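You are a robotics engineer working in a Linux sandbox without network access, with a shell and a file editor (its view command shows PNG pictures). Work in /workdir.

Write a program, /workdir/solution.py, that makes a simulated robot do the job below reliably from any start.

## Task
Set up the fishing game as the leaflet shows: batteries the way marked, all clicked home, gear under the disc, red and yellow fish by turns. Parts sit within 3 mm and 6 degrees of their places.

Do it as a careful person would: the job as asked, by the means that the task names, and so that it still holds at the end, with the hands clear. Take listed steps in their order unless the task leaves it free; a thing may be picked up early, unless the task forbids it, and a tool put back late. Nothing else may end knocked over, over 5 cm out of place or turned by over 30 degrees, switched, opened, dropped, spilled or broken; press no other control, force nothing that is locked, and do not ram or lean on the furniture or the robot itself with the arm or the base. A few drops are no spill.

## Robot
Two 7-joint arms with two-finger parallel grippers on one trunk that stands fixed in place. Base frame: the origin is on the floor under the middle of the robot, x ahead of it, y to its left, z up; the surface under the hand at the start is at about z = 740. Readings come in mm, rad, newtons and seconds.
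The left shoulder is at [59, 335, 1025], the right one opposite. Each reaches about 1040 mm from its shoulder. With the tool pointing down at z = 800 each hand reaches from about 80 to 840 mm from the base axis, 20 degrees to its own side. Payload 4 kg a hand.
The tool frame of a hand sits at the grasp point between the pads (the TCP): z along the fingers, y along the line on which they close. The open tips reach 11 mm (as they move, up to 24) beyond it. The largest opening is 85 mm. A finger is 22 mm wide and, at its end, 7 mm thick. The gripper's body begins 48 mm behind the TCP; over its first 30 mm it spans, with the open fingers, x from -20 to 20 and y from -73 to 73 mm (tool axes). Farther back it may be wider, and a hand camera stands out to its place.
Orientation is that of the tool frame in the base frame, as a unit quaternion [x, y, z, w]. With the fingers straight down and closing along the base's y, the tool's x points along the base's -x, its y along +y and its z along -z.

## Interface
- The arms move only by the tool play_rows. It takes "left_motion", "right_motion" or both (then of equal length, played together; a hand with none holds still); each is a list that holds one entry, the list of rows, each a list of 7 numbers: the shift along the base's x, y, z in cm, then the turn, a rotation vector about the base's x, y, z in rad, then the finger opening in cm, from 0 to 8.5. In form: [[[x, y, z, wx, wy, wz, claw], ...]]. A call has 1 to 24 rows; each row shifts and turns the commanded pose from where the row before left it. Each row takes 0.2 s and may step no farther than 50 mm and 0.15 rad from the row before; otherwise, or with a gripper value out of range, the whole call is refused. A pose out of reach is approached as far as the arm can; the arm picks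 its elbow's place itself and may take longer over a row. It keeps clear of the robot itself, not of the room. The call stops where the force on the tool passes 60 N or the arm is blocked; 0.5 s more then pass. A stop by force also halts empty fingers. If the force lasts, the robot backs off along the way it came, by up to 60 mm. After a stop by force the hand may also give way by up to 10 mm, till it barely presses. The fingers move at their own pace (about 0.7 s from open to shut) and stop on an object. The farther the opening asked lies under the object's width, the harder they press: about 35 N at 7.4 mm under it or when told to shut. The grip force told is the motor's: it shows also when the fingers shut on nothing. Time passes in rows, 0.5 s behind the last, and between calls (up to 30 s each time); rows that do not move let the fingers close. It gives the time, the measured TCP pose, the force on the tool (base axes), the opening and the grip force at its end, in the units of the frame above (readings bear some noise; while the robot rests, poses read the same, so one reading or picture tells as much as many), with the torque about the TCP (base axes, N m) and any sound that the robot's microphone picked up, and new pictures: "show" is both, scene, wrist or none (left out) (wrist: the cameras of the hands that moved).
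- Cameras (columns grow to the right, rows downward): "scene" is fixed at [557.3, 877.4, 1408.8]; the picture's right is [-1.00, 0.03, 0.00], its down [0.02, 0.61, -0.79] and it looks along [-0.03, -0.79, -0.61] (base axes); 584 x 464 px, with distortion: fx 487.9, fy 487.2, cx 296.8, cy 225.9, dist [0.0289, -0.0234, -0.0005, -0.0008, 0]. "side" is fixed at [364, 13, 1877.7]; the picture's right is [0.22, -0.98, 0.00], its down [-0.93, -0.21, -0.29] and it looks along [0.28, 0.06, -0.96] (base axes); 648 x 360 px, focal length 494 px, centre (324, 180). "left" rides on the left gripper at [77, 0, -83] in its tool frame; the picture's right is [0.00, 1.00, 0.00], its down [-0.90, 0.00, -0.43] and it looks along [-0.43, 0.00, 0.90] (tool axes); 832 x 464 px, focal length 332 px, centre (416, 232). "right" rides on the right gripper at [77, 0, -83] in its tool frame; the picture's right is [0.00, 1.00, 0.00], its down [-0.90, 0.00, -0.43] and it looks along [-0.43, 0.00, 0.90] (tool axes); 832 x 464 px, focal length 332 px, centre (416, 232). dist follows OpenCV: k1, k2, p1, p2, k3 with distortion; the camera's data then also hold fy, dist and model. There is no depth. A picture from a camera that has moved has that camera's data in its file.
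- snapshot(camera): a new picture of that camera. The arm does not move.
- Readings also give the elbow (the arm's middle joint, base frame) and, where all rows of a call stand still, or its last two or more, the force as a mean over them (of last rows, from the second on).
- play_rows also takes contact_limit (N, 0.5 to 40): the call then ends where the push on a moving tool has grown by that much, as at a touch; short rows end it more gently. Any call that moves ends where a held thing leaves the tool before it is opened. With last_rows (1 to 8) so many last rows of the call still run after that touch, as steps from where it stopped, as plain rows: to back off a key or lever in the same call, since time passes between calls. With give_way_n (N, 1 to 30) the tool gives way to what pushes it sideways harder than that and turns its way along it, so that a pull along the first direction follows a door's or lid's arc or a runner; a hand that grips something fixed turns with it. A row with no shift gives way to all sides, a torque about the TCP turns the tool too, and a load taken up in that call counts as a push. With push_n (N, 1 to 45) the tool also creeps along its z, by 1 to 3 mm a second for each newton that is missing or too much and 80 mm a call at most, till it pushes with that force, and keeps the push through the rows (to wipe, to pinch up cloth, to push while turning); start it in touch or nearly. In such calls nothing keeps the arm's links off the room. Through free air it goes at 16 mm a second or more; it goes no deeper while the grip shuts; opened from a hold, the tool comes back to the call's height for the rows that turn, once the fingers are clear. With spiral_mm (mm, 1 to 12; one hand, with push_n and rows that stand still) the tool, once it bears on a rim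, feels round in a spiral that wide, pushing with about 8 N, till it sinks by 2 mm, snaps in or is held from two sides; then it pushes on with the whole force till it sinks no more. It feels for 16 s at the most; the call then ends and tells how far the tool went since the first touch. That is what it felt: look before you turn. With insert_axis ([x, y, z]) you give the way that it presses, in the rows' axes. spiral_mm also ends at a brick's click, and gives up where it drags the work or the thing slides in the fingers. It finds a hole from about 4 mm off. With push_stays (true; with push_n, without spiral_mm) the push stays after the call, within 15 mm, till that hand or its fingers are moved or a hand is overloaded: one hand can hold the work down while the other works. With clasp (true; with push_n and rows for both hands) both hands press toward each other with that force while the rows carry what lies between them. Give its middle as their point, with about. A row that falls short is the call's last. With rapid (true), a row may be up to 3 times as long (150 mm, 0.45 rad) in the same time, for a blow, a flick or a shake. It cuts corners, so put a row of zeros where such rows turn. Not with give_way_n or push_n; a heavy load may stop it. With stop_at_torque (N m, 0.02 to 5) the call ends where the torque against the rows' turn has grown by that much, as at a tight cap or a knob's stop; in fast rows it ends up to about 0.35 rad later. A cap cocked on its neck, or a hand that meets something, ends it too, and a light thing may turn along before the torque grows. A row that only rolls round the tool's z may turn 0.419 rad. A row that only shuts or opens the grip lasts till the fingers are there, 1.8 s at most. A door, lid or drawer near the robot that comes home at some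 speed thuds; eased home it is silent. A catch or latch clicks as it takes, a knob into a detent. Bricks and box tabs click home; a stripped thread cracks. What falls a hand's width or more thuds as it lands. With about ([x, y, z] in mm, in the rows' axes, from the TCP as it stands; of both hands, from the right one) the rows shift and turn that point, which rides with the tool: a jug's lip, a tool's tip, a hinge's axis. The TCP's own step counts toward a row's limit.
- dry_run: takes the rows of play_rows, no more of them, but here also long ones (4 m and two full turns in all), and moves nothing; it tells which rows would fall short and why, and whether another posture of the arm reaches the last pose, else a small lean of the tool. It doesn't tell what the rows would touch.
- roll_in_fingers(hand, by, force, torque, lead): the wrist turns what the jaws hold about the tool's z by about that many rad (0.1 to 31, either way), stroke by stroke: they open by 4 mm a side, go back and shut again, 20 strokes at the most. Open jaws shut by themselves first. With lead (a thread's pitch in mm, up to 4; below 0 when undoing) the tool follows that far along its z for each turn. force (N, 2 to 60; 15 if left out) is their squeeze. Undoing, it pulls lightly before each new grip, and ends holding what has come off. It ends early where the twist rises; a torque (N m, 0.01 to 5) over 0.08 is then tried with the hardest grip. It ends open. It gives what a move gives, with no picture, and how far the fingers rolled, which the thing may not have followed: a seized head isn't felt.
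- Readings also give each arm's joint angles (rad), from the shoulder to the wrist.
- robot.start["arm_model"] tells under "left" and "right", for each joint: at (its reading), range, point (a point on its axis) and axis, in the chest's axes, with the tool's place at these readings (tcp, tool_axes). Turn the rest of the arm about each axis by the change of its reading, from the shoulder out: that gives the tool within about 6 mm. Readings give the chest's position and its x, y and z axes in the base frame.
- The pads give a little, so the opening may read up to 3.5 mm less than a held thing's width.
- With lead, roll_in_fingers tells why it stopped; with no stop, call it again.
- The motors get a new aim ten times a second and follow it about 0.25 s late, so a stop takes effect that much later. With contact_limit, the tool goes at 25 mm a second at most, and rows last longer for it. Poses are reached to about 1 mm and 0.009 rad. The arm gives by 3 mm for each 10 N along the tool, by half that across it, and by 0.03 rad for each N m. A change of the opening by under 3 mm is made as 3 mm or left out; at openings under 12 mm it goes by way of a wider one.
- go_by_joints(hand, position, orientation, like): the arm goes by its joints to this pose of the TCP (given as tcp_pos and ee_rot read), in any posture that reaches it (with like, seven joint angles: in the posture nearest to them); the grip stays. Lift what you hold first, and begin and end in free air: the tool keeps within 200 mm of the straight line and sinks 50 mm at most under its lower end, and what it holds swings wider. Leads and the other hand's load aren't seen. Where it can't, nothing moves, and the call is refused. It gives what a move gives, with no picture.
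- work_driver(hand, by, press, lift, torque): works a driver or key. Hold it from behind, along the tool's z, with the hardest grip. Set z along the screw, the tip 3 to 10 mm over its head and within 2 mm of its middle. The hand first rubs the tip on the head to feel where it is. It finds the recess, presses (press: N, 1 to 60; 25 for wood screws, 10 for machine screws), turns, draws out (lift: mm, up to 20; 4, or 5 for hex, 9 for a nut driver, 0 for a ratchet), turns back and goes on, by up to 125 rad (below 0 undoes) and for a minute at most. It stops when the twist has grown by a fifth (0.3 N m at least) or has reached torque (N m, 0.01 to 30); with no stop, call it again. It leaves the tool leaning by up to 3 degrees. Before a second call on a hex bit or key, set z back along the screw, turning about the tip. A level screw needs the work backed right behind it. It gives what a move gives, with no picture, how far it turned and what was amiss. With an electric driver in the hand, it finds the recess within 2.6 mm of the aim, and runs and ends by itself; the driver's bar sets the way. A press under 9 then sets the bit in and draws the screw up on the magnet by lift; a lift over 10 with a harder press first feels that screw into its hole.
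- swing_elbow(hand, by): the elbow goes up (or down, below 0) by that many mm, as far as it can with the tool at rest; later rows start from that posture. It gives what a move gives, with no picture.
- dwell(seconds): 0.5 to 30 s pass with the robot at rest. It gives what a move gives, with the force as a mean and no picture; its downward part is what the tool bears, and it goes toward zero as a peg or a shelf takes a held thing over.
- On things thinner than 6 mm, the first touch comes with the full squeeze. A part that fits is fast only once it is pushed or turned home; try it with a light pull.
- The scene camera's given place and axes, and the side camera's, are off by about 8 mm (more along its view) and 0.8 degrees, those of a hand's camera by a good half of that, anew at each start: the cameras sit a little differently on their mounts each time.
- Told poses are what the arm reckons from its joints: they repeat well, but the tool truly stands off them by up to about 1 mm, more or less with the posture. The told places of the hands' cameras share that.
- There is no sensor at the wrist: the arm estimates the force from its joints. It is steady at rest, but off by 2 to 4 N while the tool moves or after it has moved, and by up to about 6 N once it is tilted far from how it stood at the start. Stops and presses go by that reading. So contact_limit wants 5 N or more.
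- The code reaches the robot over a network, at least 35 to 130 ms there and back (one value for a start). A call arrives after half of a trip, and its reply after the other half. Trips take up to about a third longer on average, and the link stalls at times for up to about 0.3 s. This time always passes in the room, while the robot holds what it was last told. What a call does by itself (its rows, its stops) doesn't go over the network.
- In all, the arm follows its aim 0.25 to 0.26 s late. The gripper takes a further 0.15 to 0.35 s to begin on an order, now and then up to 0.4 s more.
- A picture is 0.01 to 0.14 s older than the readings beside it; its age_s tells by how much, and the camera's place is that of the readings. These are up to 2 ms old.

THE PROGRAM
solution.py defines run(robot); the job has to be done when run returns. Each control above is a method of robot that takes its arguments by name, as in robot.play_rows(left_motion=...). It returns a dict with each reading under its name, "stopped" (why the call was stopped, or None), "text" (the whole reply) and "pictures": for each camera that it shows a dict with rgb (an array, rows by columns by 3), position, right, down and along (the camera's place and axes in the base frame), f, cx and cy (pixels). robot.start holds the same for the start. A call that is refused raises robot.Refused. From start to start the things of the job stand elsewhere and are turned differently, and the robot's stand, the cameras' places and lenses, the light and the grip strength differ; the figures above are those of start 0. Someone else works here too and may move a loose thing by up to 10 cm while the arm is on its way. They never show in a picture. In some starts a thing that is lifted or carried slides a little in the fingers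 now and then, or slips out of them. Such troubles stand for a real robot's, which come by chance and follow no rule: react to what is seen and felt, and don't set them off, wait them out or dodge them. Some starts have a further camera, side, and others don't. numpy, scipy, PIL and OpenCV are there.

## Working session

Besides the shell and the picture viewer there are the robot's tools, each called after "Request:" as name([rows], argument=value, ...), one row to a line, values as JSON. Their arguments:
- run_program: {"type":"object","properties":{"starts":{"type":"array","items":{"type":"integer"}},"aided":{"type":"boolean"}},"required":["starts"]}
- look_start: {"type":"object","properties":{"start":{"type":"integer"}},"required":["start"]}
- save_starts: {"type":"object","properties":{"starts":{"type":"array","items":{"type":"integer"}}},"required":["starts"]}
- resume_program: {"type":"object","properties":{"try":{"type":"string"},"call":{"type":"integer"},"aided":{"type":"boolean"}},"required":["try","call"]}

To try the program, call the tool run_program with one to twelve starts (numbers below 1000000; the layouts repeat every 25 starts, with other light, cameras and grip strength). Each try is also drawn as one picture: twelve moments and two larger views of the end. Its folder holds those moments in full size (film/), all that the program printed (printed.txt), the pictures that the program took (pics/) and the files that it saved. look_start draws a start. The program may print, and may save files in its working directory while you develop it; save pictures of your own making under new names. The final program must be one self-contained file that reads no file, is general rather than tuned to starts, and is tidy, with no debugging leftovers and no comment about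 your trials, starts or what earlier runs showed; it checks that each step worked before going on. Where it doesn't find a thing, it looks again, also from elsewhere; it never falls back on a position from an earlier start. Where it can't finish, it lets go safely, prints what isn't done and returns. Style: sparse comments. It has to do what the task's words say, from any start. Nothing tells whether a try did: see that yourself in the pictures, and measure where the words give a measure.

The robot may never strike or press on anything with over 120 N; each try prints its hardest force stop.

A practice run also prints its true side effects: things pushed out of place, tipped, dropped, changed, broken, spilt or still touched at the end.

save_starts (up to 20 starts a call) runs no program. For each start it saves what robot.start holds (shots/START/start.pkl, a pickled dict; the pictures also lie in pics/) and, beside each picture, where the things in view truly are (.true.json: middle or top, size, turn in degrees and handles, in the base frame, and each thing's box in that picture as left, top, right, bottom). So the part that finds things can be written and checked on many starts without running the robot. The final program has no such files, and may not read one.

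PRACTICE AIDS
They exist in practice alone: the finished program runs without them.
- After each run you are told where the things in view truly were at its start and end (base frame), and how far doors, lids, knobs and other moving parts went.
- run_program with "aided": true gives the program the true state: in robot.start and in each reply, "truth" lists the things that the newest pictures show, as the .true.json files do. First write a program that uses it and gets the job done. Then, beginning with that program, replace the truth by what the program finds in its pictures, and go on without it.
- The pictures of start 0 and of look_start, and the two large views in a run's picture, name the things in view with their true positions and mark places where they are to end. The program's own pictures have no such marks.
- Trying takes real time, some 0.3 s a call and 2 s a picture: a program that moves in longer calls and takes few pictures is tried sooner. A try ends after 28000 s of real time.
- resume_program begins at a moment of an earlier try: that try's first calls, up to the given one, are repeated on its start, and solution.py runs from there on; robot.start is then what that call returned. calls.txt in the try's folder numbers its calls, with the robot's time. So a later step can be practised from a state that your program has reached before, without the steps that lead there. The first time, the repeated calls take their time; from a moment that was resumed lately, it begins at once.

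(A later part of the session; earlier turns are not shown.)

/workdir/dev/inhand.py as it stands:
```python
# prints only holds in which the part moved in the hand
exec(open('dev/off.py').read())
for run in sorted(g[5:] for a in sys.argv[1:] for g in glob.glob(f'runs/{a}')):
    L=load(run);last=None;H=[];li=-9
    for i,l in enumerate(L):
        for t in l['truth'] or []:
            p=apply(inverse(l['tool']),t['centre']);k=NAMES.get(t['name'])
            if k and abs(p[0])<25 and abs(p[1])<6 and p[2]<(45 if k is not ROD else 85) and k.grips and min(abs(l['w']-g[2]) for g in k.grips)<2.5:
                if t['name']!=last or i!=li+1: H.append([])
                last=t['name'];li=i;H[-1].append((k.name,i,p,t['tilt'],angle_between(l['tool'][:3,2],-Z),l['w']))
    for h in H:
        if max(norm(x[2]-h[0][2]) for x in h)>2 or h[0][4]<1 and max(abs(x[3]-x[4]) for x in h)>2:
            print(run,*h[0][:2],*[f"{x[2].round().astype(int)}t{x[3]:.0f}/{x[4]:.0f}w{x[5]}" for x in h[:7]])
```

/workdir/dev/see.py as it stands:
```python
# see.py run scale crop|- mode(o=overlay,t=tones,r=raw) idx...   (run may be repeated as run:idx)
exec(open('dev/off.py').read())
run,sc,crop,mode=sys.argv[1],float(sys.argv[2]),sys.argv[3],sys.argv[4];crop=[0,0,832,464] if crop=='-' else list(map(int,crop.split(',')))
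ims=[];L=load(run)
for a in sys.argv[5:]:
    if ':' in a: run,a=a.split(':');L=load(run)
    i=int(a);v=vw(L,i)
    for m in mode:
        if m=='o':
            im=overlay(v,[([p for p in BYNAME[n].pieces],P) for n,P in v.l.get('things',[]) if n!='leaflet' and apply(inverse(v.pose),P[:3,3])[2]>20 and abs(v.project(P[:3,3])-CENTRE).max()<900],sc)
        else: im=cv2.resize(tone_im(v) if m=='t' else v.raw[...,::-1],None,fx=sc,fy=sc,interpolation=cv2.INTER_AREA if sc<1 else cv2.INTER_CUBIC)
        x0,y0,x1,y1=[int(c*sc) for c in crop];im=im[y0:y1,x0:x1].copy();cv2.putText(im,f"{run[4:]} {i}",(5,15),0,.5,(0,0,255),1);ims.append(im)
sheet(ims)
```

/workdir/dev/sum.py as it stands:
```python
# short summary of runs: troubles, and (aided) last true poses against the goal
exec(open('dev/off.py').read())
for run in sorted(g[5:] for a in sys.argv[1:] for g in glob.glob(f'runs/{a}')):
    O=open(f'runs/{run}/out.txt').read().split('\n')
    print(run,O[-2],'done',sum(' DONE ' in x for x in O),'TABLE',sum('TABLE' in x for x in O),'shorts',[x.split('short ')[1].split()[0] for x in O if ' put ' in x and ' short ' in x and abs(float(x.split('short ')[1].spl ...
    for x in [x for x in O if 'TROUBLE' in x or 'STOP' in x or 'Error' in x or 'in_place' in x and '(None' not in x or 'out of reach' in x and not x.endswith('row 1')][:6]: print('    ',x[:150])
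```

View /workdir/tmp/a.png

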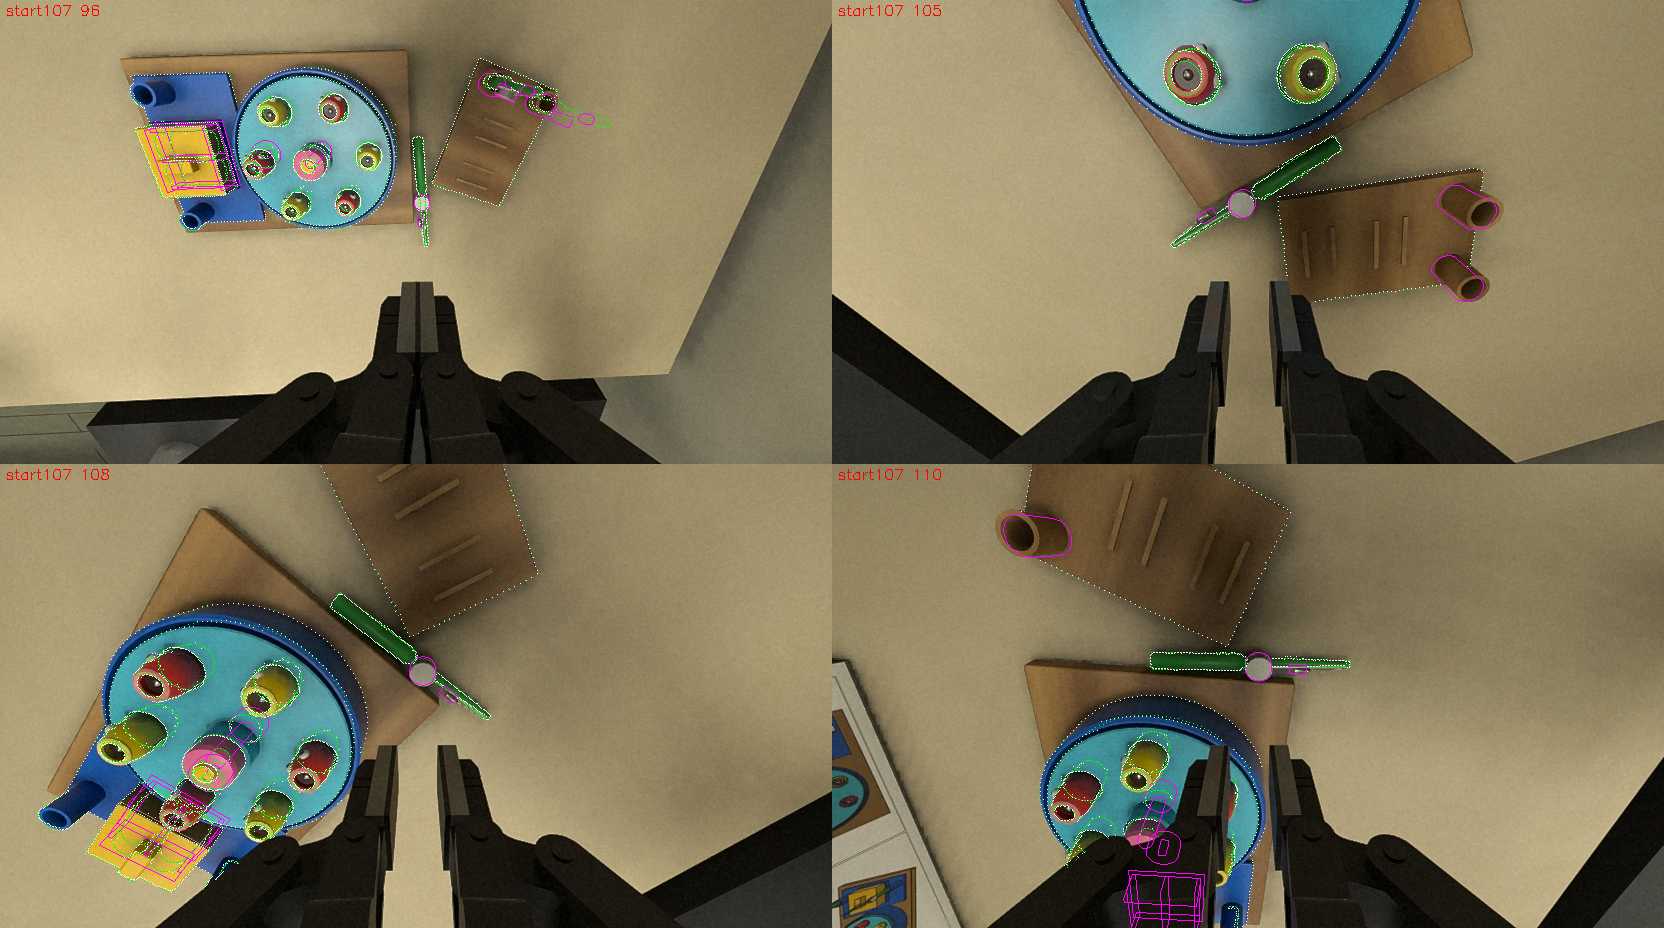

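Request:
run_program(starts=[200,201,203,210,222,213,212,214], aided=true)

```text
start 200: the program ran to its end; ended at 448 s after 111 calls; force stops 0; side effects: none; picture: runs/014_start200/film.png
truly, at the start (base frame, mm): fishing game base middle [660.0, 31.0, 776.0], turned -1.0 degrees; drive gear middle [548.0, -182.0, 745.0], turned 152.0 degrees; pond disc middle [531.0, 250.0, 760.0], turned -56.0 degrees; red toy fish middle [705.0, 251.0, 760.0], turned -62.0 degrees; yellow toy fish middle [750.0, 196.0, 760.0], turned -113.0 degrees; red toy fish middle [691.0, 395.0, 760.0], turned -59.0 degrees; yellow toy fish middle [539.0, 475.0, 760.0], turned -135.0 degrees; red toy fish middle [748.0, 367.0, 760.0], turned 152.0 degrees; yellow toy fish middle [849.0, 415.0, 760.0], turned 150.0 degrees; toy fishing rod middle [715.0, -208.0, 820.0], turned -88.0 degrees; toy fishing rod middle [716.0, -264.0, 820.0], turned -88.0 degrees; round battery middle [739.0, -425.0, 753.0], turned 21.0 degrees; round battery middle [717.0, -345.0, 753.0], turned -37.0 degrees; battery cover middle [803.0, -195.0, 758.0], turned 108.0 degrees; hub cap middle [894.0, -239.0, 749.0], turned -29.0 degrees
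truly, at the end (base frame, mm): fishing game base middle [660.0, 31.0, 776.0], turned -1.0 degrees; drive gear middle [548.0, -182.0, 745.0], turned 152.0 degrees; pond disc middle [531.0, 250.0, 760.0], turned -56.0 degrees; red toy fish middle [705.0, 251.0, 760.0], turned -62.0 degrees; yellow toy fish middle [750.0, 196.0, 760.0], turned -113.0 degrees; red toy fish middle [691.0, 395.0, 760.0], turned -59.0 degrees; yellow toy fish middle [539.0, 475.0, 760.0], turned -135.0 degrees; red toy fish middle [748.0, 367.0, 760.0], turned 152.0 degrees; yellow toy fish middle [849.0, 415.0, 760.0], turned 150.0 degrees; toy fishing rod middle [715.0, -208.0, 820.0], turned -88.0 degrees; toy fishing rod middle [716.0, -264.0, 820.0], turned -88.0 degrees; round battery middle [751.0, 45.0, 773.0], turned -1.0 degrees; round battery middle [750.0, 15.0, 773.0], turned -1.0 degrees; battery cover middle [803.0, -195.0, 758.0], turned 108.0 degrees; hub cap middle [894.0, -239.0, 749.0], turned -29.0 degrees
Trying again: no hand can take the cover.
Trying again: the cover is not between the fingers.
Trying again: the cover is not between the fingers.
Trying again: the cover is not between the fingers.
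Stopped: the cover could not be fitted. Not fitted: cover, gear, disc, hub cap, red fish, red fish, red fish, yellow fish, yellow fish, yellow fish, rod, rod.

start 201: the program ran to its end; ended at 751 s after 275 calls; force stops 0; side effects: none; picture: runs/014_start201/film.png
truly, at the start (base frame, mm): fishing game base middle [425.0, -30.0, 776.0], turned 4.0 degrees; drive gear middle [779.0, -278.0, 745.0], turned 59.0 degrees; pond disc middle [498.0, 216.0, 760.0], turned -18.0 degrees; red toy fish middle [728.0, 116.0, 760.0], turned 31.0 degrees; yellow toy fish middle [724.0, 200.0, 760.0], turned -73.0 degrees; red toy fish middle [799.0, 157.0, 760.0], turned -180.0 degrees; yellow toy fish middle [592.0, 365.0, 760.0], turned 138.0 degrees; red toy fish middle [564.0, 455.0, 760.0], turned 88.0 degrees; yellow toy fish middle [696.0, 297.0, 760.0], turned -164.0 degrees; toy fishing rod middle [579.0, -243.0, 820.0], turned -124.0 degrees; toy fishing rod middle [547.0, -289.0, 820.0], turned -124.0 degrees; round battery middle [714.0, -66.0, 753.0], turned -11.0 degrees; round battery middle [775.0, -173.0, 753.0], turned -87.0 degrees; battery cover middle [854.0, -407.0, 758.0], turned 171.0 degrees; hub cap middle [589.0, -391.0, 749.0], turned -54.0 degrees; parts holder middle [520.0, -237.0, 760.0], turned -124.0 degrees
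truly, at the end (base frame, mm): fishing game base middle [425.0, -30.0, 776.0], turned 4.0 degrees; drive gear middle [441.0, -29.0, 765.0], turned 95.0 degrees; pond disc middle [383.0, -33.0, 783.0], turned 6.0 degrees; red toy fish middle [351.0, 10.0, 795.0], turned 8.0 degrees; yellow toy fish middle [414.0, -77.0, 795.0], turned 8.0 degrees; red toy fish middle [361.0, -82.0, 795.0], turned 12.0 degrees; yellow toy fish middle [405.0, 16.0, 795.0], turned 5.0 degrees; red toy fish middle [435.0, -27.0, 795.0], turned 1.0 degrees; yellow toy fish middle [329.0, -39.0, 795.0], turned -2.0 degrees; toy fishing rod middle [533.0, -89.0, 830.0], turned -2.0 degrees; toy fishing rod middle [523.0, 39.0, 830.0], turned -8.0 degrees; round battery middle [515.0, -39.0, 773.0], turned 5.0 degrees; round battery middle [513.0, -9.0, 773.0], turned 4.0 degrees; battery cover middle [514.0, -24.0, 786.0], turned -176.0 degrees; hub cap middle [383.0, -33.0, 815.0], turned -56.0 degrees; parts holder middle [520.0, -237.0, 760.0], turned -124.0 degrees
Trying again: the fingers did not close on the gear.

start 203: the program ran to its end; ended at 638 s after 255 calls; force stops 0; side effects: none; picture: runs/014_start203/film.png
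truly, at the start (base frame, mm): fishing game base middle [465.0, -192.0, 776.0], turned 14.0 degrees; drive gear middle [662.0, -123.0, 745.0], turned 75.0 degrees; pond disc middle [404.0, 84.0, 760.0], turned -156.0 degrees; red toy fish middle [777.0, -76.0, 760.0], turned 116.0 degrees; yellow toy fish middle [719.0, 29.0, 760.0], turned -134.0 degrees; red toy fish middle [787.0, 176.0, 760.0], turned 96.0 degrees; yellow toy fish middle [433.0, 234.0, 760.0], turned -54.0 degrees; red toy fish middle [506.0, 241.0, 760.0], turned -47.0 degrees; yellow toy fish middle [721.0, 259.0, 760.0], turned -48.0 degrees; toy fishing rod middle [665.0, -374.0, 820.0], turned -85.0 degrees; toy fishing rod middle [670.0, -430.0, 820.0], turned -85.0 degrees; round battery middle [727.0, -253.0, 753.0], turned -26.0 degrees; round battery middle [650.0, -12.0, 753.0], turned -52.0 degrees; battery cover middle [677.0, -514.0, 758.0], turned -95.0 degrees; hub cap middle [901.0, -389.0, 749.0], turned 128.0 degrees; parts holder middle [616.0, -406.0, 760.0], turned -85.0 degrees
truly, at the end (base frame, mm): fishing game base middle [465.0, -192.0, 776.0], turned 14.0 degrees; drive gear middle [481.0, -188.0, 765.0], turned 104.0 degrees; pond disc middle [424.0, -202.0, 783.0], turned -163.0 degrees; red toy fish middle [411.0, -255.0, 795.0], turned 19.0 degrees; yellow toy fish middle [464.0, -240.0, 795.0], turned 17.0 degrees; red toy fish middle [386.0, -166.0, 795.0], turned 13.0 degrees; yellow toy fish middle [374.0, -217.0, 795.0], turned 18.0 degrees; red toy fish middle [476.0, -187.0, 795.0], turned 19.0 degrees; yellow toy fish middle [437.0, -150.0, 795.0], turned 18.0 degrees; toy fishing rod middle [552.0, -106.0, 830.0], turned 36.0 degrees; toy fishing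 rod middle [582.0, -231.0, 830.0], turned 19.0 degrees; round battery middle [549.0, -155.0, 773.0], turned 14.0 degrees; round battery middle [556.0, -184.0, 773.0], turned 14.0 degrees; battery cover middle [553.0, -170.0, 786.0], turned 14.0 degrees; hub cap middle [425.0, -202.0, 814.0], turned 52.0 degrees; parts holder middle [616.0, -406.0, 760.0], turned -85.0 degrees

start 210: the program ran to its end; ended at 786 s after 319 calls; force stops 0; side effects: fg fish1 is still touched; picture: runs/014_start210/film.png
truly, at the start (base frame, mm): fishing game base middle [651.0, -107.0, 776.0], turned -7.0 degrees; drive gear middle [736.0, -447.0, 745.0], turned 74.0 degrees; pond disc middle [432.0, 169.0, 760.0], turned 146.0 degrees; red toy fish middle [725.0, 48.0, 760.0], turned -77.0 degrees; yellow toy fish middle [605.0, 185.0, 760.0], turned -91.0 degrees; red toy fish middle [750.0, 222.0, 760.0], turned -129.0 degrees; yellow toy fish middle [467.0, 370.0, 760.0], turned 145.0 degrees; red toy fish middle [552.0, 371.0, 760.0], turned 160.0 degrees; yellow toy fish middle [787.0, 305.0, 760.0], turned 175.0 degrees; toy fishing rod middle [531.0, -262.0, 820.0], turned -70.0 degrees; toy fishing rod middle [550.0, -315.0, 820.0], turned -70.0 degrees; round battery middle [450.0, -356.0, 763.0], turned 18.0 degrees; round battery middle [642.0, -284.0, 753.0], turned -90.0 degrees; battery cover middle [822.0, -434.0, 758.0], turned -148.0 degrees; hub cap middle [778.0, -299.0, 749.0], turned -15.0 degrees; parts holder middle [492.0, -306.0, 760.0], turned -70.0 degrees
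truly, at the end (base frame, mm): fishing game base middle [651.0, -107.0, 776.0], turned -7.0 degrees; drive gear middle [667.0, -109.0, 765.0], turned 83.0 degrees; pond disc middle [609.0, -103.0, 783.0], turned 176.0 degrees; red toy fish middle [351.0, -506.0, 963.0], turned 134.0 degrees; yellow toy fish middle [556.0, -98.0, 795.0], turned -8.0 degrees; red toy fish middle [578.0, -146.0, 795.0], turned -2.0 degrees; yellow toy fish middle [632.0, -152.0, 795.0], turned -3.0 degrees; red toy fish middle [586.0, -55.0, 795.0], turned -55.0 degrees; yellow toy fish middle [640.0, -58.0, 795.0], turned -156.0 degrees; toy fishing rod middle [746.0, -185.0, 830.0], turned -18.0 degrees; toy fishing rod middle [760.0, -58.0, 830.0], turned -42.0 degrees; round battery middle [739.0, -132.0, 773.0], turned -7.0 degrees; round battery middle [742.0, -103.0, 773.0], turned -7.0 degrees; battery cover middle [740.0, -118.0, 786.0], turned 173.0 degrees; hub cap middle [609.0, -103.0, 814.0], turned -10.0 degrees; parts holder middle [492.0, -306.0, 760.0], turned -70.0 degrees
Trying again: the fingers did not close on the red fish.
Trying again: the fingers did not close on the red fish.
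Trying again: the fingers did not close on the red fish.
Trying again: the fingers did not close on the red fish.
Stopped: the red fish could not be fitted. Not fitted: red fish.

start 222: the program ran to its end; ended at 1084 s after 280 calls; force stops 0; side effects: none; picture: runs/014_start222/film.png
truly, at the start (base frame, mm): fishing game base middle [575.0, -18.0, 776.0], turned 174.0 degrees; drive gear middle [443.0, -262.0, 745.0], turned 92.0 degrees; pond disc middle [480.0, 206.0, 760.0], turned -11.0 degrees; red toy fish middle [729.0, 129.0, 760.0], turned -154.0 degrees; yellow toy fish middle [707.0, 228.0, 760.0], turned 133.0 degrees; red toy fish middle [746.0, 302.0, 760.0], turned -119.0 degrees; yellow toy fish middle [468.0, 419.0, 760.0], turned 152.0 degrees; red toy fish middle [605.0, 391.0, 760.0], turned 141.0 degrees; yellow toy fish middle [675.0, 300.0, 760.0], turned 94.0 degrees; toy fishing rod middle [664.0, -199.0, 820.0], turned -85.0 degrees; toy fishing rod middle [669.0, -255.0, 820.0], turned -85.0 degrees; round battery middle [767.0, -261.0, 753.0], turned 85.0 degrees; round battery middle [436.0, -152.0, 753.0], turned 54.0 degrees; battery cover middle [665.0, -428.0, 758.0], turned -136.0 degrees; hub cap middle [844.0, -353.0, 749.0], turned -133.0 degrees; parts holder middle [615.0, -232.0, 760.0], turned -85.0 degrees
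truly, at the end (base frame, mm): fishing game base middle [576.0, -18.0, 776.0], turned 174.0 degrees; drive gear middle [560.0, -16.0, 765.0], turned 84.0 degrees; pond disc middle [618.0, -23.0, 783.0], turned -4.0 degrees; red toy fish middle [642.0, -72.0, 795.0], turned -179.0 degrees; yellow toy fish middle [587.0, -68.0, 795.0], turned 179.0 degrees; red toy fish middle [648.0, 20.0, 795.0], turned 174.0 degrees; yellow toy fish middle [671.0, -27.0, 795.0], turned 173.0 degrees; red toy fish middle [565.0, -20.0, 795.0], turned 87.0 degrees; yellow toy fish middle [595.0, 24.0, 795.0], turned 178.0 degrees; toy fishing rod middle [402.0, -23.0, 747.0], turned -10.0 degrees; toy fishing rod middle [465.0, -69.0, 830.0], turned 177.0 degrees; round battery middle [488.0, 6.0, 773.0], turned 174.0 degrees; battery cover middle [486.0, -9.0, 786.0], turned 174.0 degrees; hub cap middle [617.0, -23.0, 815.0], turned -157.0 degrees
Trying again: the rod is not in the hand.
Trying again: no hand can take the rod.
Trying again: no hand can take the rod.
Trying again: no hand can take the rod.
Trying again: no hand can take the rod.
Stopped: the rod could not be fitted. Not fitted: rod.

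start 213: the program ran to its end; ended at 657 s after 259 calls; force stops 0; side effects: none; picture: runs/014_start213/film.png
truly, at the start (base frame, mm): fishing game base middle [545.0, -175.0, 776.0], turned -16.0 degrees; drive gear middle [660.0, -478.0, 745.0], turned -106.0 degrees; pond disc middle [451.0, 100.0, 760.0], turned 151.0 degrees; red toy fish middle [755.0, -46.0, 760.0], turned 93.0 degrees; yellow toy fish middle [682.0, 103.0, 760.0], turned -97.0 degrees; red toy fish middle [716.0, 184.0, 760.0], turned -45.0 degrees; yellow toy fish middle [467.0, 253.0, 760.0], turned -98.0 degrees; red toy fish middle [518.0, 274.0, 760.0], turned -135.0 degrees; yellow toy fish middle [598.0, 215.0, 760.0], turned -100.0 degrees; toy fishing rod middle [647.0, -357.0, 820.0], turned -90.0 degrees; toy fishing rod middle [647.0, -413.0, 820.0], turned -90.0 degrees; round battery middle [429.0, -371.0, 753.0], turned -47.0 degrees; round battery middle [812.0, -339.0, 753.0], turned -131.0 degrees; battery cover middle [717.0, -367.0, 758.0], turned 175.0 degrees; hub cap middle [450.0, -490.0, 749.0], turned 175.0 degrees; parts holder middle [595.0, -385.0, 760.0], turned -90.0 degrees
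truly, at the end (base frame, mm): fishing game base middle [545.0, -175.0, 776.0], turned -16.0 degrees; drive gear middle [560.0, -179.0, 765.0], turned 73.0 degrees; pond disc middle [505.0, -163.0, 783.0], turned 164.0 degrees; red toy fish middle [466.0, -202.0, 795.0], turned -17.0 degrees; yellow toy fish middle [454.0, -148.0, 795.0], turned -20.0 degrees; red toy fish middle [557.0, -178.0, 795.0], turned -16.0 degrees; yellow toy fish middle [544.0, -125.0, 795.0], turned -17.0 degrees; red toy fish middle [492.0, -112.0, 795.0], turned -16.0 degrees; yellow toy fish middle [518.0, -217.0, 795.0], turned -5.0 degrees; toy fishing rod middle [662.0, -144.0, 830.0], turned -31.0 degrees; toy fishing rod middle [627.0, -268.0, 830.0], turned -15.0 degrees; round battery middle [636.0, -186.0, 773.0], turned -16.0 degrees; round battery middle [628.0, -215.0, 773.0], turned -16.0 degrees; battery cover middle [632.0, -200.0, 786.0], turned 164.0 degrees; hub cap middle [505.0, -164.0, 814.0], turned -178.0 degrees; parts holder middle [594.0, -385.0, 760.0], turned -90.0 degrees

start 212: the program ran to its end; ended at 880 s after 302 calls; force stops 0; side effects: none; picture: runs/014_start212/film.png
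truly, at the start (base frame, mm): fishing game base middle [620.0, -10.0, 776.0], turned -91.0 degrees; drive gear middle [659.0, -414.0, 745.0], turned -55.0 degrees; pond disc middle [664.0, 259.0, 760.0], turned -80.0 degrees; red toy fish middle [816.0, 130.0, 760.0], turned 180.0 degrees; yellow toy fish middle [751.0, 107.0, 760.0], turned -155.0 degrees; red toy fish middle [784.0, 228.0, 760.0], turned -96.0 degrees; yellow toy fish middle [595.0, 400.0, 760.0], turned 171.0 degrees; red toy fish middle [591.0, 467.0, 760.0], turned -16.0 degrees; yellow toy fish middle [731.0, 495.0, 760.0], turned 126.0 degrees; toy fishing rod middle [593.0, -226.0, 820.0], turned -104.0 degrees; toy fishing rod middle [579.0, -280.0, 820.0], turned -104.0 degrees; round battery middle [809.0, -414.0, 753.0], turned 161.0 degrees; round battery middle [657.0, -264.0, 753.0], turned 119.0 degrees; battery cover middle [550.0, -404.0, 758.0], turned 123.0 degrees; hub cap middle [760.0, -222.0, 749.0], turned -93.0 degrees; parts holder middle [537.0, -240.0, 760.0], turned -104.0 degrees
truly, at the end (base frame, mm): fishing game base middle [620.0, -10.0, 776.0], turned -91.0 degrees; drive gear middle [620.0, -26.0, 765.0], turned -91.0 degrees; pond disc middle [621.0, 32.0, 783.0], turned -89.0 degrees; red toy fish middle [574.0, 57.0, 795.0], turned -90.0 degrees; yellow toy fish middle [575.0, 4.0, 795.0], turned -85.0 degrees; red toy fish middle [667.0, 59.0, 795.0], turned -90.0 degrees; yellow toy fish middle [668.0, 5.0, 795.0], turned -91.0 degrees; red toy fish middle [623.0, -22.0, 795.0], turned -89.0 degrees; yellow toy fish middle [620.0, 85.0, 795.0], turned -53.0 degrees; toy fishing rod middle [552.0, -113.0, 830.0], turned -94.0 degrees; toy fishing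 rod middle [679.0, -115.0, 830.0], turned -94.0 degrees; round battery middle [634.0, -101.0, 773.0], turned -91.0 degrees; round battery middle [604.0, -100.0, 773.0], turned -91.0 degrees; battery cover middle [619.0, -100.0, 786.0], turned 89.0 degrees; hub cap middle [620.0, 32.0, 814.0], turned -89.0 degrees; parts holder middle [536.0, -240.0, 760.0], turned -105.0 degrees
Trying again: no hand can take the red fish.
Trying again: the fingers did not close on the red fish.
Trying again: no hand can take the red fish.
Trying again: no hand can take the red fish.
Stopped: the red fish could not be fitted. Not fitted: red fish.

start 214: the program ran to its end; ended at 612 s after 246 calls; force stops 0; side effects: none; picture: runs/014_start214/film.png
truly, at the start (base frame, mm): fishing game base middle [438.0, -73.0, 776.0], turned -90.0 degrees; drive gear middle [594.0, -428.0, 745.0], turned 153.0 degrees; pond disc middle [567.0, 208.0, 760.0], turned -80.0 degrees; red toy fish middle [725.0, 103.0, 760.0], turned -81.0 degrees; yellow toy fish middle [736.0, 163.0, 760.0], turned 170.0 degrees; red toy fish middle [718.0, 263.0, 760.0], turned 13.0 degrees; yellow toy fish middle [621.0, 345.0, 760.0], turned 118.0 degrees; red toy fish middle [566.0, 397.0, 760.0], turned -105.0 degrees; yellow toy fish middle [694.0, 323.0, 760.0], turned 77.0 degrees; toy fishing rod middle [568.0, -301.0, 820.0], turned -113.0 degrees; toy fishing rod middle [546.0, -352.0, 820.0], turned -113.0 degrees; round battery middle [627.0, -48.0, 753.0], turned 95.0 degrees; round battery middle [704.0, -182.0, 753.0], turned 43.0 degrees; battery cover middle [705.0, -276.0, 758.0], turned -139.0 degrees; hub cap middle [698.0, -398.0, 749.0], turned -8.0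 degrees; parts holder middle [509.0, -307.0, 760.0], turned -113.0 degrees
truly, at the end (base frame, mm): fishing game base middle [438.0, -73.0, 776.0], turned -90.0 degrees; drive gear middle [438.0, -89.0, 765.0], turned -90.0 degrees; pond disc middle [438.0, -31.0, 783.0], turned -88.0 degrees; red toy fish middle [391.0, -7.0, 795.0], turned -87.0 degrees; yellow toy fish middle [393.0, -60.0, 795.0], turned -87.0 degrees; red toy fish middle [483.0, -3.0, 795.0], turned -85.0 degrees; yellow toy fish middle [486.0, -57.0, 795.0], turned -143.0 degrees; red toy fish middle [441.0, -85.0, 795.0], turned -88.0 degrees; yellow toy fish middle [436.0, 22.0, 795.0], turned -89.0 degrees; toy fishing rod middle [500.0, -177.0, 830.0], turned -92.0 degrees; toy fishing rod middle [371.0, -177.0, 830.0], turned -94.0 degrees; round battery middle [453.0, -163.0, 773.0], turned -89.0 degrees; round battery middle [423.0, -163.0, 773.0], turned -89.0 degrees; battery cover middle [438.0, -163.0, 786.0], turned -90.0 degrees; hub cap middle [438.0, -31.0, 814.0], turned -1.0 degrees; parts holder middle [509.0, -307.0, 760.0], turned -113.0 degrees
```

```bash
cd /workdir; python dev/sum.py '014*'; python dev/inhand.py '014*'
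```

```text
014_start200 448s p53 c111 END done 2 TABLE 11 shorts [] lined 3 press 2
     349s p42 c88 TROUBLE in approach no hand can take the cover [ 798.5 -185.   921.9] yaw 110 tilt 60 w 79.2
     366s p45 c93 TROUBLE in take the cover is not between the fingers [ 800.7 -187.3  783.6] yaw 109 tilt 60 w 79.2
     421s p50 c104 TROUBLE in take the cover is not between the fingers [ 803.4 -187.4  783. ] yaw 109 tilt 60 w 79.2
     439s p53 c109 TROUBLE in take the cover is not between the fingers [ 801.5 -187.4  783.3] yaw 109 tilt 60 w 79.2
014_start201 751s p120 c275 END done 14 TABLE 2 shorts ['2.1', '-1.7', '-1.7'] lined 14 press 3
     229s p37 c82 TROUBLE in take the fingers did not close on the gear [ 776.6 -278.6  767.6] yaw 179 tilt 10 w 18.1
     726s p115 c269  in_place True (270, True, np.float64(1.5)) [435.3 -28.4 774.8] yaw 6 tilt 0
     730s p116 c270  in_place True (180, True, np.float64(0.9)) [350.4  10.  774.8] yaw 6 tilt 0
     737s p118 c272  in_place True (90, True, np.float64(1.1)) [327.4 -39.7 774.9] yaw 6 tilt 0
     742s p119 c273  in_place True (180, True, np.float64(0.6)) [413.6 -77.5 774.9] yaw 6 tilt 0
     745s p120 c274  in_place True (180, True, np.float64(0.6)) [522.8  40.  759.8] yaw 4 tilt 0
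014_start203 638s p109 c255 END done 14 TABLE 1 shorts [] lined 14 press 3
     624s p106 c251  in_place True (180, True, np.float64(2.1)) [ 409.  -254.   774.9] yaw 13 tilt 0
     626s p107 c252  in_place True (180, True, np.float64(0.3)) [ 437.3 -149.9  774.9] yaw 16 tilt 0
     629s p108 c253  in_place True (180, True, np.float64(0.7)) [ 372.8 -216.8  774.7] yaw 16 tilt 0
     633s p109 c254  in_place True (180, True, np.float64(0.4)) [ 550.2 -104.5  759.9] yaw 14 tilt 0
014_start210 786s p143 c319 END done 20 TABLE 0 shorts ['1.7', '-1.9', '-1.8'] lined 20 press 4
     650s p115 c270  in_place False (270, True, np.float64(7.1)) [ 662.1 -114.2  775. ] yaw -13 tilt 0
     654s p116 c271  in_place True (180, True, np.float64(1.2)) [587.5 -52.5 774.9] yaw -6 tilt 0
     657s p117 c272  in_place True (180, True, np.float64(0.2)) [555.5 -96.4 775. ] yaw -6 tilt 0
     661s p118 c273  in_place True (180, True, np.float64(1.3)) [761.3 -55.  760. ] yaw -7 tilt 0
     704s p127 c286 TROUBLE in take the fingers did not close on the red fish [ 665.9 -107.7  832.2] yaw -13 tilt 0 w 20.4
     722s p131 c294 TROUBLE in take the fingers did not close on the red fish [ 661.8 -105.9  832.1] yaw -40 tilt 0 w 19.9
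014_start212 880s p148 c302 END done 20 TABLE 0 shorts ['1.6'] lined 14 press 4
     615s p108 c251  in_place False (270, True, np.float64(5.4)) [626.4 -22.  775.2] yaw -83 tilt 0
     620s p109 c252  in_place True (180, True, np.float64(1.4)) [620.4  84.6 775. ] yaw -90 tilt 0
     623s p110 c253  in_place True (180, True, np.float64(0.5)) [573.8   3.5 775.2] yaw -89 tilt 0
     744s p120 c265 TROUBLE in approach no hand can take the red fish [624.8 -24.5 943. ] yaw 128 tilt 0 w 14.8
     795s p126 c274 TROUBLE in take the fingers did not close on the red fish [622.1 -24.7 832.7] yaw -115 tilt 0 w 20.3
     834s p137 c288 TROUBLE in approach no hand can take the red fish [622.8 -23.  941.7] yaw -39 tilt 0 w 37.2
014_start213 657s p110 c259 END done 14 TABLE 1 shorts [] lined 14 press 4
     650s p109 c257  in_place True (180, True, np.float64(0.8)) [ 557.1 -178.5  775.2] yaw -17 tilt 0
     652s p110 c258  in_place True (180, True, np.float64(0.8)) [ 662.5 -142.1  759.9] yaw -16 tilt 0
014_start214 612s p104 c246 END done 14 TABLE 0 shorts ['1.8'] lined 14 press 4
     607s p104 c245  in_place True (90, True, np.float64(0.8)) [441.1 -85.7 774.8] yaw -85 tilt 0
014_start222 1084s p142 c280 END done 13 TABLE 0 shorts ['1.7', '-1.7', '-1.8', '2.7'] lined 13 press 3
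     540s p90 c211    STOP stopped in row 24 (right hand): the held thing left the tool; the commanded pose is now the measured one
     540s p90 c211 TROUBLE in line_up the rod is not in the hand [466.2 -71.1 971.3] yaw 157 tilt 0 w 0.0
     713s p109 c243 TROUBLE in approach no hand can take the rod [403.  -22.2 942.3] yaw -140 tilt 0 w 16.0
     836s p120 c254 TROUBLE in approach no hand can take the rod [403.9 -22.3 942.3] yaw -123 tilt 0 w 16.0
     966s p131 c267 TROUBLE in approach no hand can take the rod [404.2 -20.9 942.4] yaw -157 tilt 0 w 16.0
     1079s p142 c279 TROUBLE in approach no hand can take the rod [405.5 -21.9 942.4] yaw -100 tilt 0 w 16.0
014_start203 battery 21 [ 0  0 19]t16/0w25.8 [ 0 -1 19]t15/0w25.8 [ 0  0 19]t15/0w25.5
014_start203 yellow fish 75 [ 0  1 22]t0/0w23.9 [ 1 -1 22]t0/0w23.9 [ 1 -1 22]t0/0w23.9
014_start210 red fish 68 [ 2  0 23]t0/10w24.5 [ 4  0 23]t0/10w24.5 [ 5 -1 23]t0/10w24.5
014_start210 yellow fish 82 [ 1  1 22]t0/0w24.5 [ 0  0 22]t0/0w24.5 [-1  0 22]t0/0w24.5
014_start210 yellow fish 88 [-5 -1 23]t0/20w24.0 [-4  1 23]t0/20w24.0 [-4  1 23]t0/20w24.0
014_start210 rod 104 [-13   2  68]t0/10w5.3 [-13   2  68]t0/10w5.3 [-13   2  68]t0/10w5.3 [-13   2  68]t0/10w5.3 [-14   3  68]t1/10w5.3 [-14   3  68]t1/10w5.3 [-15   3  68]t2/10w5.3
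014_start212 yellow fish 82 [-1  1 22]t0/0w23.9 [ 1  0 23]t0/0w23.9 [ 1  0 23]t0/0w23.9
014_start213 yellow fish 86 [ 0 -1 22]t0/0w24.4 [-2  0 23]t1/0w24.4 [-2  1 22]t0/0w24.4
014_start213 yellow fish 92 [ 2  0 23]t0/10w24.4 [ 1 -1 23]t0/10w24.4 [ 0  0 24]t0/10w24.4
014_start214 yellow fish 86 [ 3  1 23]t0/10w23.9 [ 4 -1 22]t1/10w23.9 [ 4 -1 23]t0/10w23.9
014_start222 battery 12 [ 2  0 20]t93/0w25.5 [ 1  0 19]t93/0w25.5 [ 1  0 20]t93/0w25.5
014_start222 battery 20 [ 0 -1 20]t0/0w25.5 [-1  0 23]t0/0w25.5 [ 0  0 23]t1/0w25.5
014_start222 yellow fish 77 [-3  0 22]t0/10w23.9 [-4 -1 27]t0/10w23.9 [-5 -1 27]t0/10w23.9
014_start222 yellow fish 83 [ 0  0 22]t0/0w23.9 [ 1 -1 22]t0/0w23.9 [ 0 -1 22]t0/0w23.9
```

```bash
cd /workdir && grep -n -A22 'DONE battery' runs/014_start200/out.txt | tail -24 | cut -c1-250; grep -B4 -A3 'put hub' runs/014_start2{01,22}/out.txt | cut -c24-170; python dev/see.py 014_start200 1 - o 33 36 44 45
```

```text
38-200s p31 c71  press True short 0.0 TRUE d[-0.8  0.  -0.3] yaw -1.0 tilt 2
39:200s p31 c71 DONE battery cpu 12
40-200s p31 c71   plan cover inf (7.6s) [ 804.5 -192.8  739.9] yaw -71 tilt 0
41-213s p32 c72   plan cover inf (7.7s) [ 804.  -194.8  739.9] yaw -71 tilt 0
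42-228s p33 c74   plan cover inf (7.8s) [ 803.3 -194.5  739.9] yaw -72 tilt 0
43-244s p34 c76   plan cover inf (7.7s) [ 803.7 -195.1  739.9] yaw -71 tilt 0
44-257s p35 c77   plan cover inf (7.7s) [ 803.5 -194.9  740. ] yaw -71 tilt 0
45-270s p36 c78   plan cover inf (7.8s) [ 803.7 -194.7  739.9] yaw -72 tilt 0
46-286s p37 c80   plan cover inf (7.9s) [ 803.3 -194.7  740. ] yaw -72 tilt 0
47-299s p38 c81    scene -cover[ 803. -195.  758.] +yellow fish[ 830. -201.  752.]t88
48-303s p39 c82    scene +cover[ 816. -203.  775.]t90
49-303s p39 c82   plan cover inf (7.9s) [ 821.3 -219.7  775. ] yaw 108 tilt 90
50-316s p40 c83   plan cover inf (7.8s) [ 812.3 -200.4  772.8] yaw 108 tilt 90
51-332s p41 c85    scene +rod[ 718. -208.  820.]t0
52-332s p41 c85   plan cover 13.5 (2.0s) left w 65.6 [ 800.  -185.8  783.4] yaw 110 tilt 60 -> TABLE [426.5 -23.  760.1] yaw 105 tilt 30 | thing [ 806.8 -204.8  775. ] yaw -83 tilt 90 TRUE d[-2.3  7.1 17. ] yaw 108.0 tilt 0
53-349s p42 c88 TROUBLE in approach no hand can take the cover [ 798.5 -185.   921.9] yaw 110 tilt 60 w 79.2
54-352s p43 c89   plan cover 13.2 (1.9s) left w 65.6 [ 800.2 -193.1  783.5] yaw 109 tilt 60 -> TABLE [426.5 -23.  760.1] yaw 105 tilt 30 | thing [ 806.6 -212.2  775. ] yaw -153 tilt 90 TRUE d[-2.2 -0.1 17. ] yaw 108.0 tilt 0
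55-358s p44 c91   plan cover 14.6 (4.0s) left w 65.6 [ 800.9 -187.2  783.5] yaw 109 tilt 60 -> TABLE [426.5 -23.  760.1] yaw 105 tilt 30 | thing [ 807.6 -206.3  775. ] yaw 122 tilt 90 TRUE d[-1.3  5.8 17. ] yaw 108.0 tilt 0
56-366s p45 c93 TROUBLE in take the cover is not between the fingers [ 800.7 -187.3  783.6] yaw 109 tilt 60 w 79.2
57-370s p46 c94   plan cover inf (8.0s) [ 804.  -214.1  775. ] yaw 73 tilt 90
58-392s p47 c97   plan cover 13.6 (2.0s) left w 65.6 [ 799.2 -188.6  783.5] yaw 109 tilt 60 -> TABLE [426.5 -23.  760.1] yaw 105 tilt 30 | thing [ 805.7 -207.7  775. ] yaw -19 tilt 90 TRUE d[-3.1  4.3 17. ] yaw 108.0 tilt 0
59-408s p48 c100   plan cover 13.4 (2.0s) left w 65.6 [ 805.4 -192.4  783.5] yaw 109 tilt 60 -> TABLE [426.5 -23.  760.1] yaw 105 tilt 30 | thing [ 811.8 -211.5  775. ] yaw 63 tilt 90 TRUE d[ 3.1  0.5 17. ] yaw 108.0 tilt 0
60-414s p49 c102   plan cover 13.2 (2.0s) left w 65.6 [ 802.5 -187.5  783.5] yaw 109 tilt 60 -> TABLE [426.5 -23.  760.1] yaw 105 tilt 30 | thing [ 808.9 -206.6  775. ] yaw 126 tilt 90 TRUE d[ 0.2  5.5 17. ] yaw 108.0 tilt 0
61-421s p50 c104 TROUBLE in take the cover is not between the fingers [ 803.4 -187.4  783. ] yaw 109 tilt 60 w 79.2
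xt-326s p54 c121  took w 29.3 pre 0.98
xt-332s p55 c122    held 0.94 [0.1 0.1 0.1 0.  0.  0. ] [382.7 -33.6 830.3] yaw 4 tilt 0 TRUE d[-0.3 -0.6 -0.7] yaw -55.0 tilt 0
xt-332s p55 c122   lined 0.0 [200.0, 0.91] [382.  -34.1 739.5] yaw 4 tilt 0 TRUE d[-1.1 -1.   0. ] yaw 4.0 tilt 0
xt-338s p55 c125    TEXT heard: snap
xt:341s p56 c127  put hub cap short 2.1 TRUE d[-1.  -1.4 -2.3] yaw -56.0 tilt 0
xt-341s p56 c127 DONE hub cap cpu 2
xt-341s p56 c127   plan red fish 0.5 (0.6s) left w 24 [565.1 455.3 782. ] yaw 89 tilt 0 -> seat [435.7 -30.7 816.8] yaw 4 tilt 0 | thing [565.1 455
xt-350s p57 c129   plan red fish 0.1 (0.1s) left w 24 [564.7 455.3 782. ] yaw 89 tilt 0 -> seat [435.7 -30.7 816.8] yaw 4 tilt 0 | thing [564.7 455

xt-303s p48 c112    TEXT right hand out of reach, approached as far as the arm can: row 1
xt-306s p49 c113    held 0.81 [-0.1  0.   0.1 -0.  -0.1 -0. ] [616.7 -23.6 830.6] yaw -26 tilt 0 TRUE d[-0.4 -0.6 -0.4] yaw -156.0 tilt 0
xt-306s p49 c113   lined 0.0 [109.0, 0.96] [616.7 -22.7 740. ] yaw 173 tilt 0 TRUE d[-1.   0.1  0.5] yaw 174.0 tilt 0
xt-312s p49 c116    TEXT heard: snap
xt:315s p50 c118  put hub cap short 1.3 TRUE d[-0.2  0.5 -2. ] yaw -157.0 tilt 0
xt-315s p50 c118 DONE hub cap cpu 3
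xt-315s p50 c118   plan red fish 0.5 (0.6s) left w 24 [605.4 389.8 782. ] yaw 87 tilt 0 -> seat [563.4 -16.9 817. ] yaw 158 tilt 0 | thing [605.4 3
xt-325s p51 c120   plan red fish 0.2 (0.1s) left w 24 [605.3 390.8 782. ] yaw 95 tilt 0 -> seat [563.4 -16.9 817. ] yaw 38 tilt 0 | thing [605.3 39
```

View /workdir/tmp/a.png

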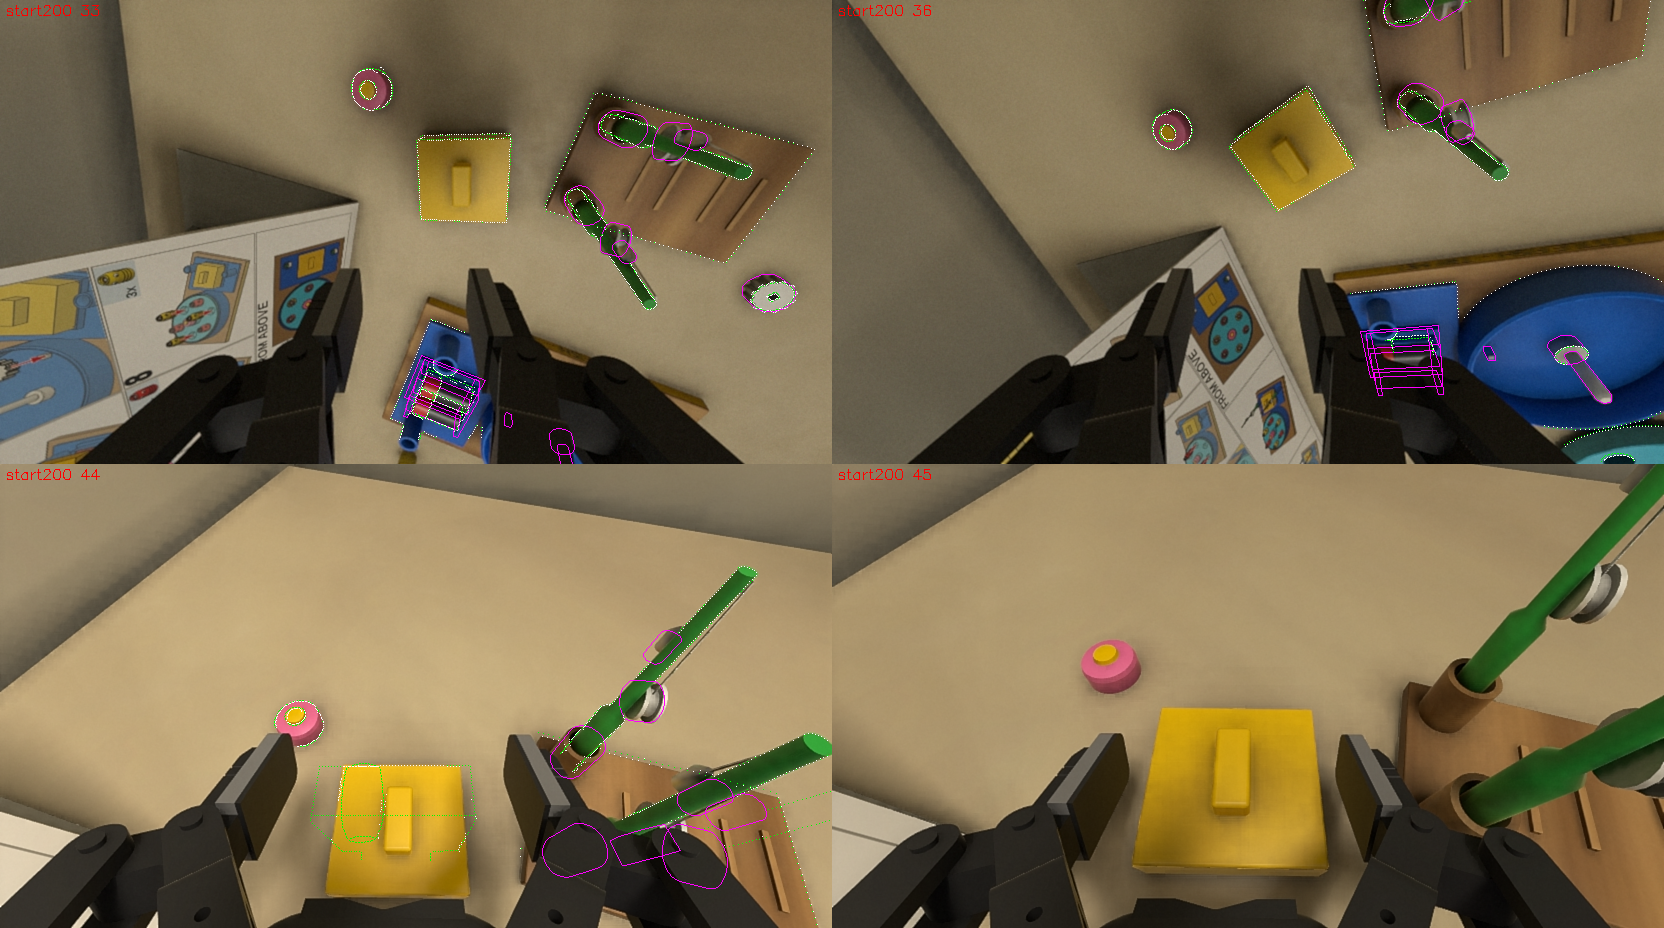

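```bash
cd /workdir
python dev/see.py 014_start210 1 - o 112 115 014_start212:105 108 014_start222:91 104
```

```text
(no output)
```

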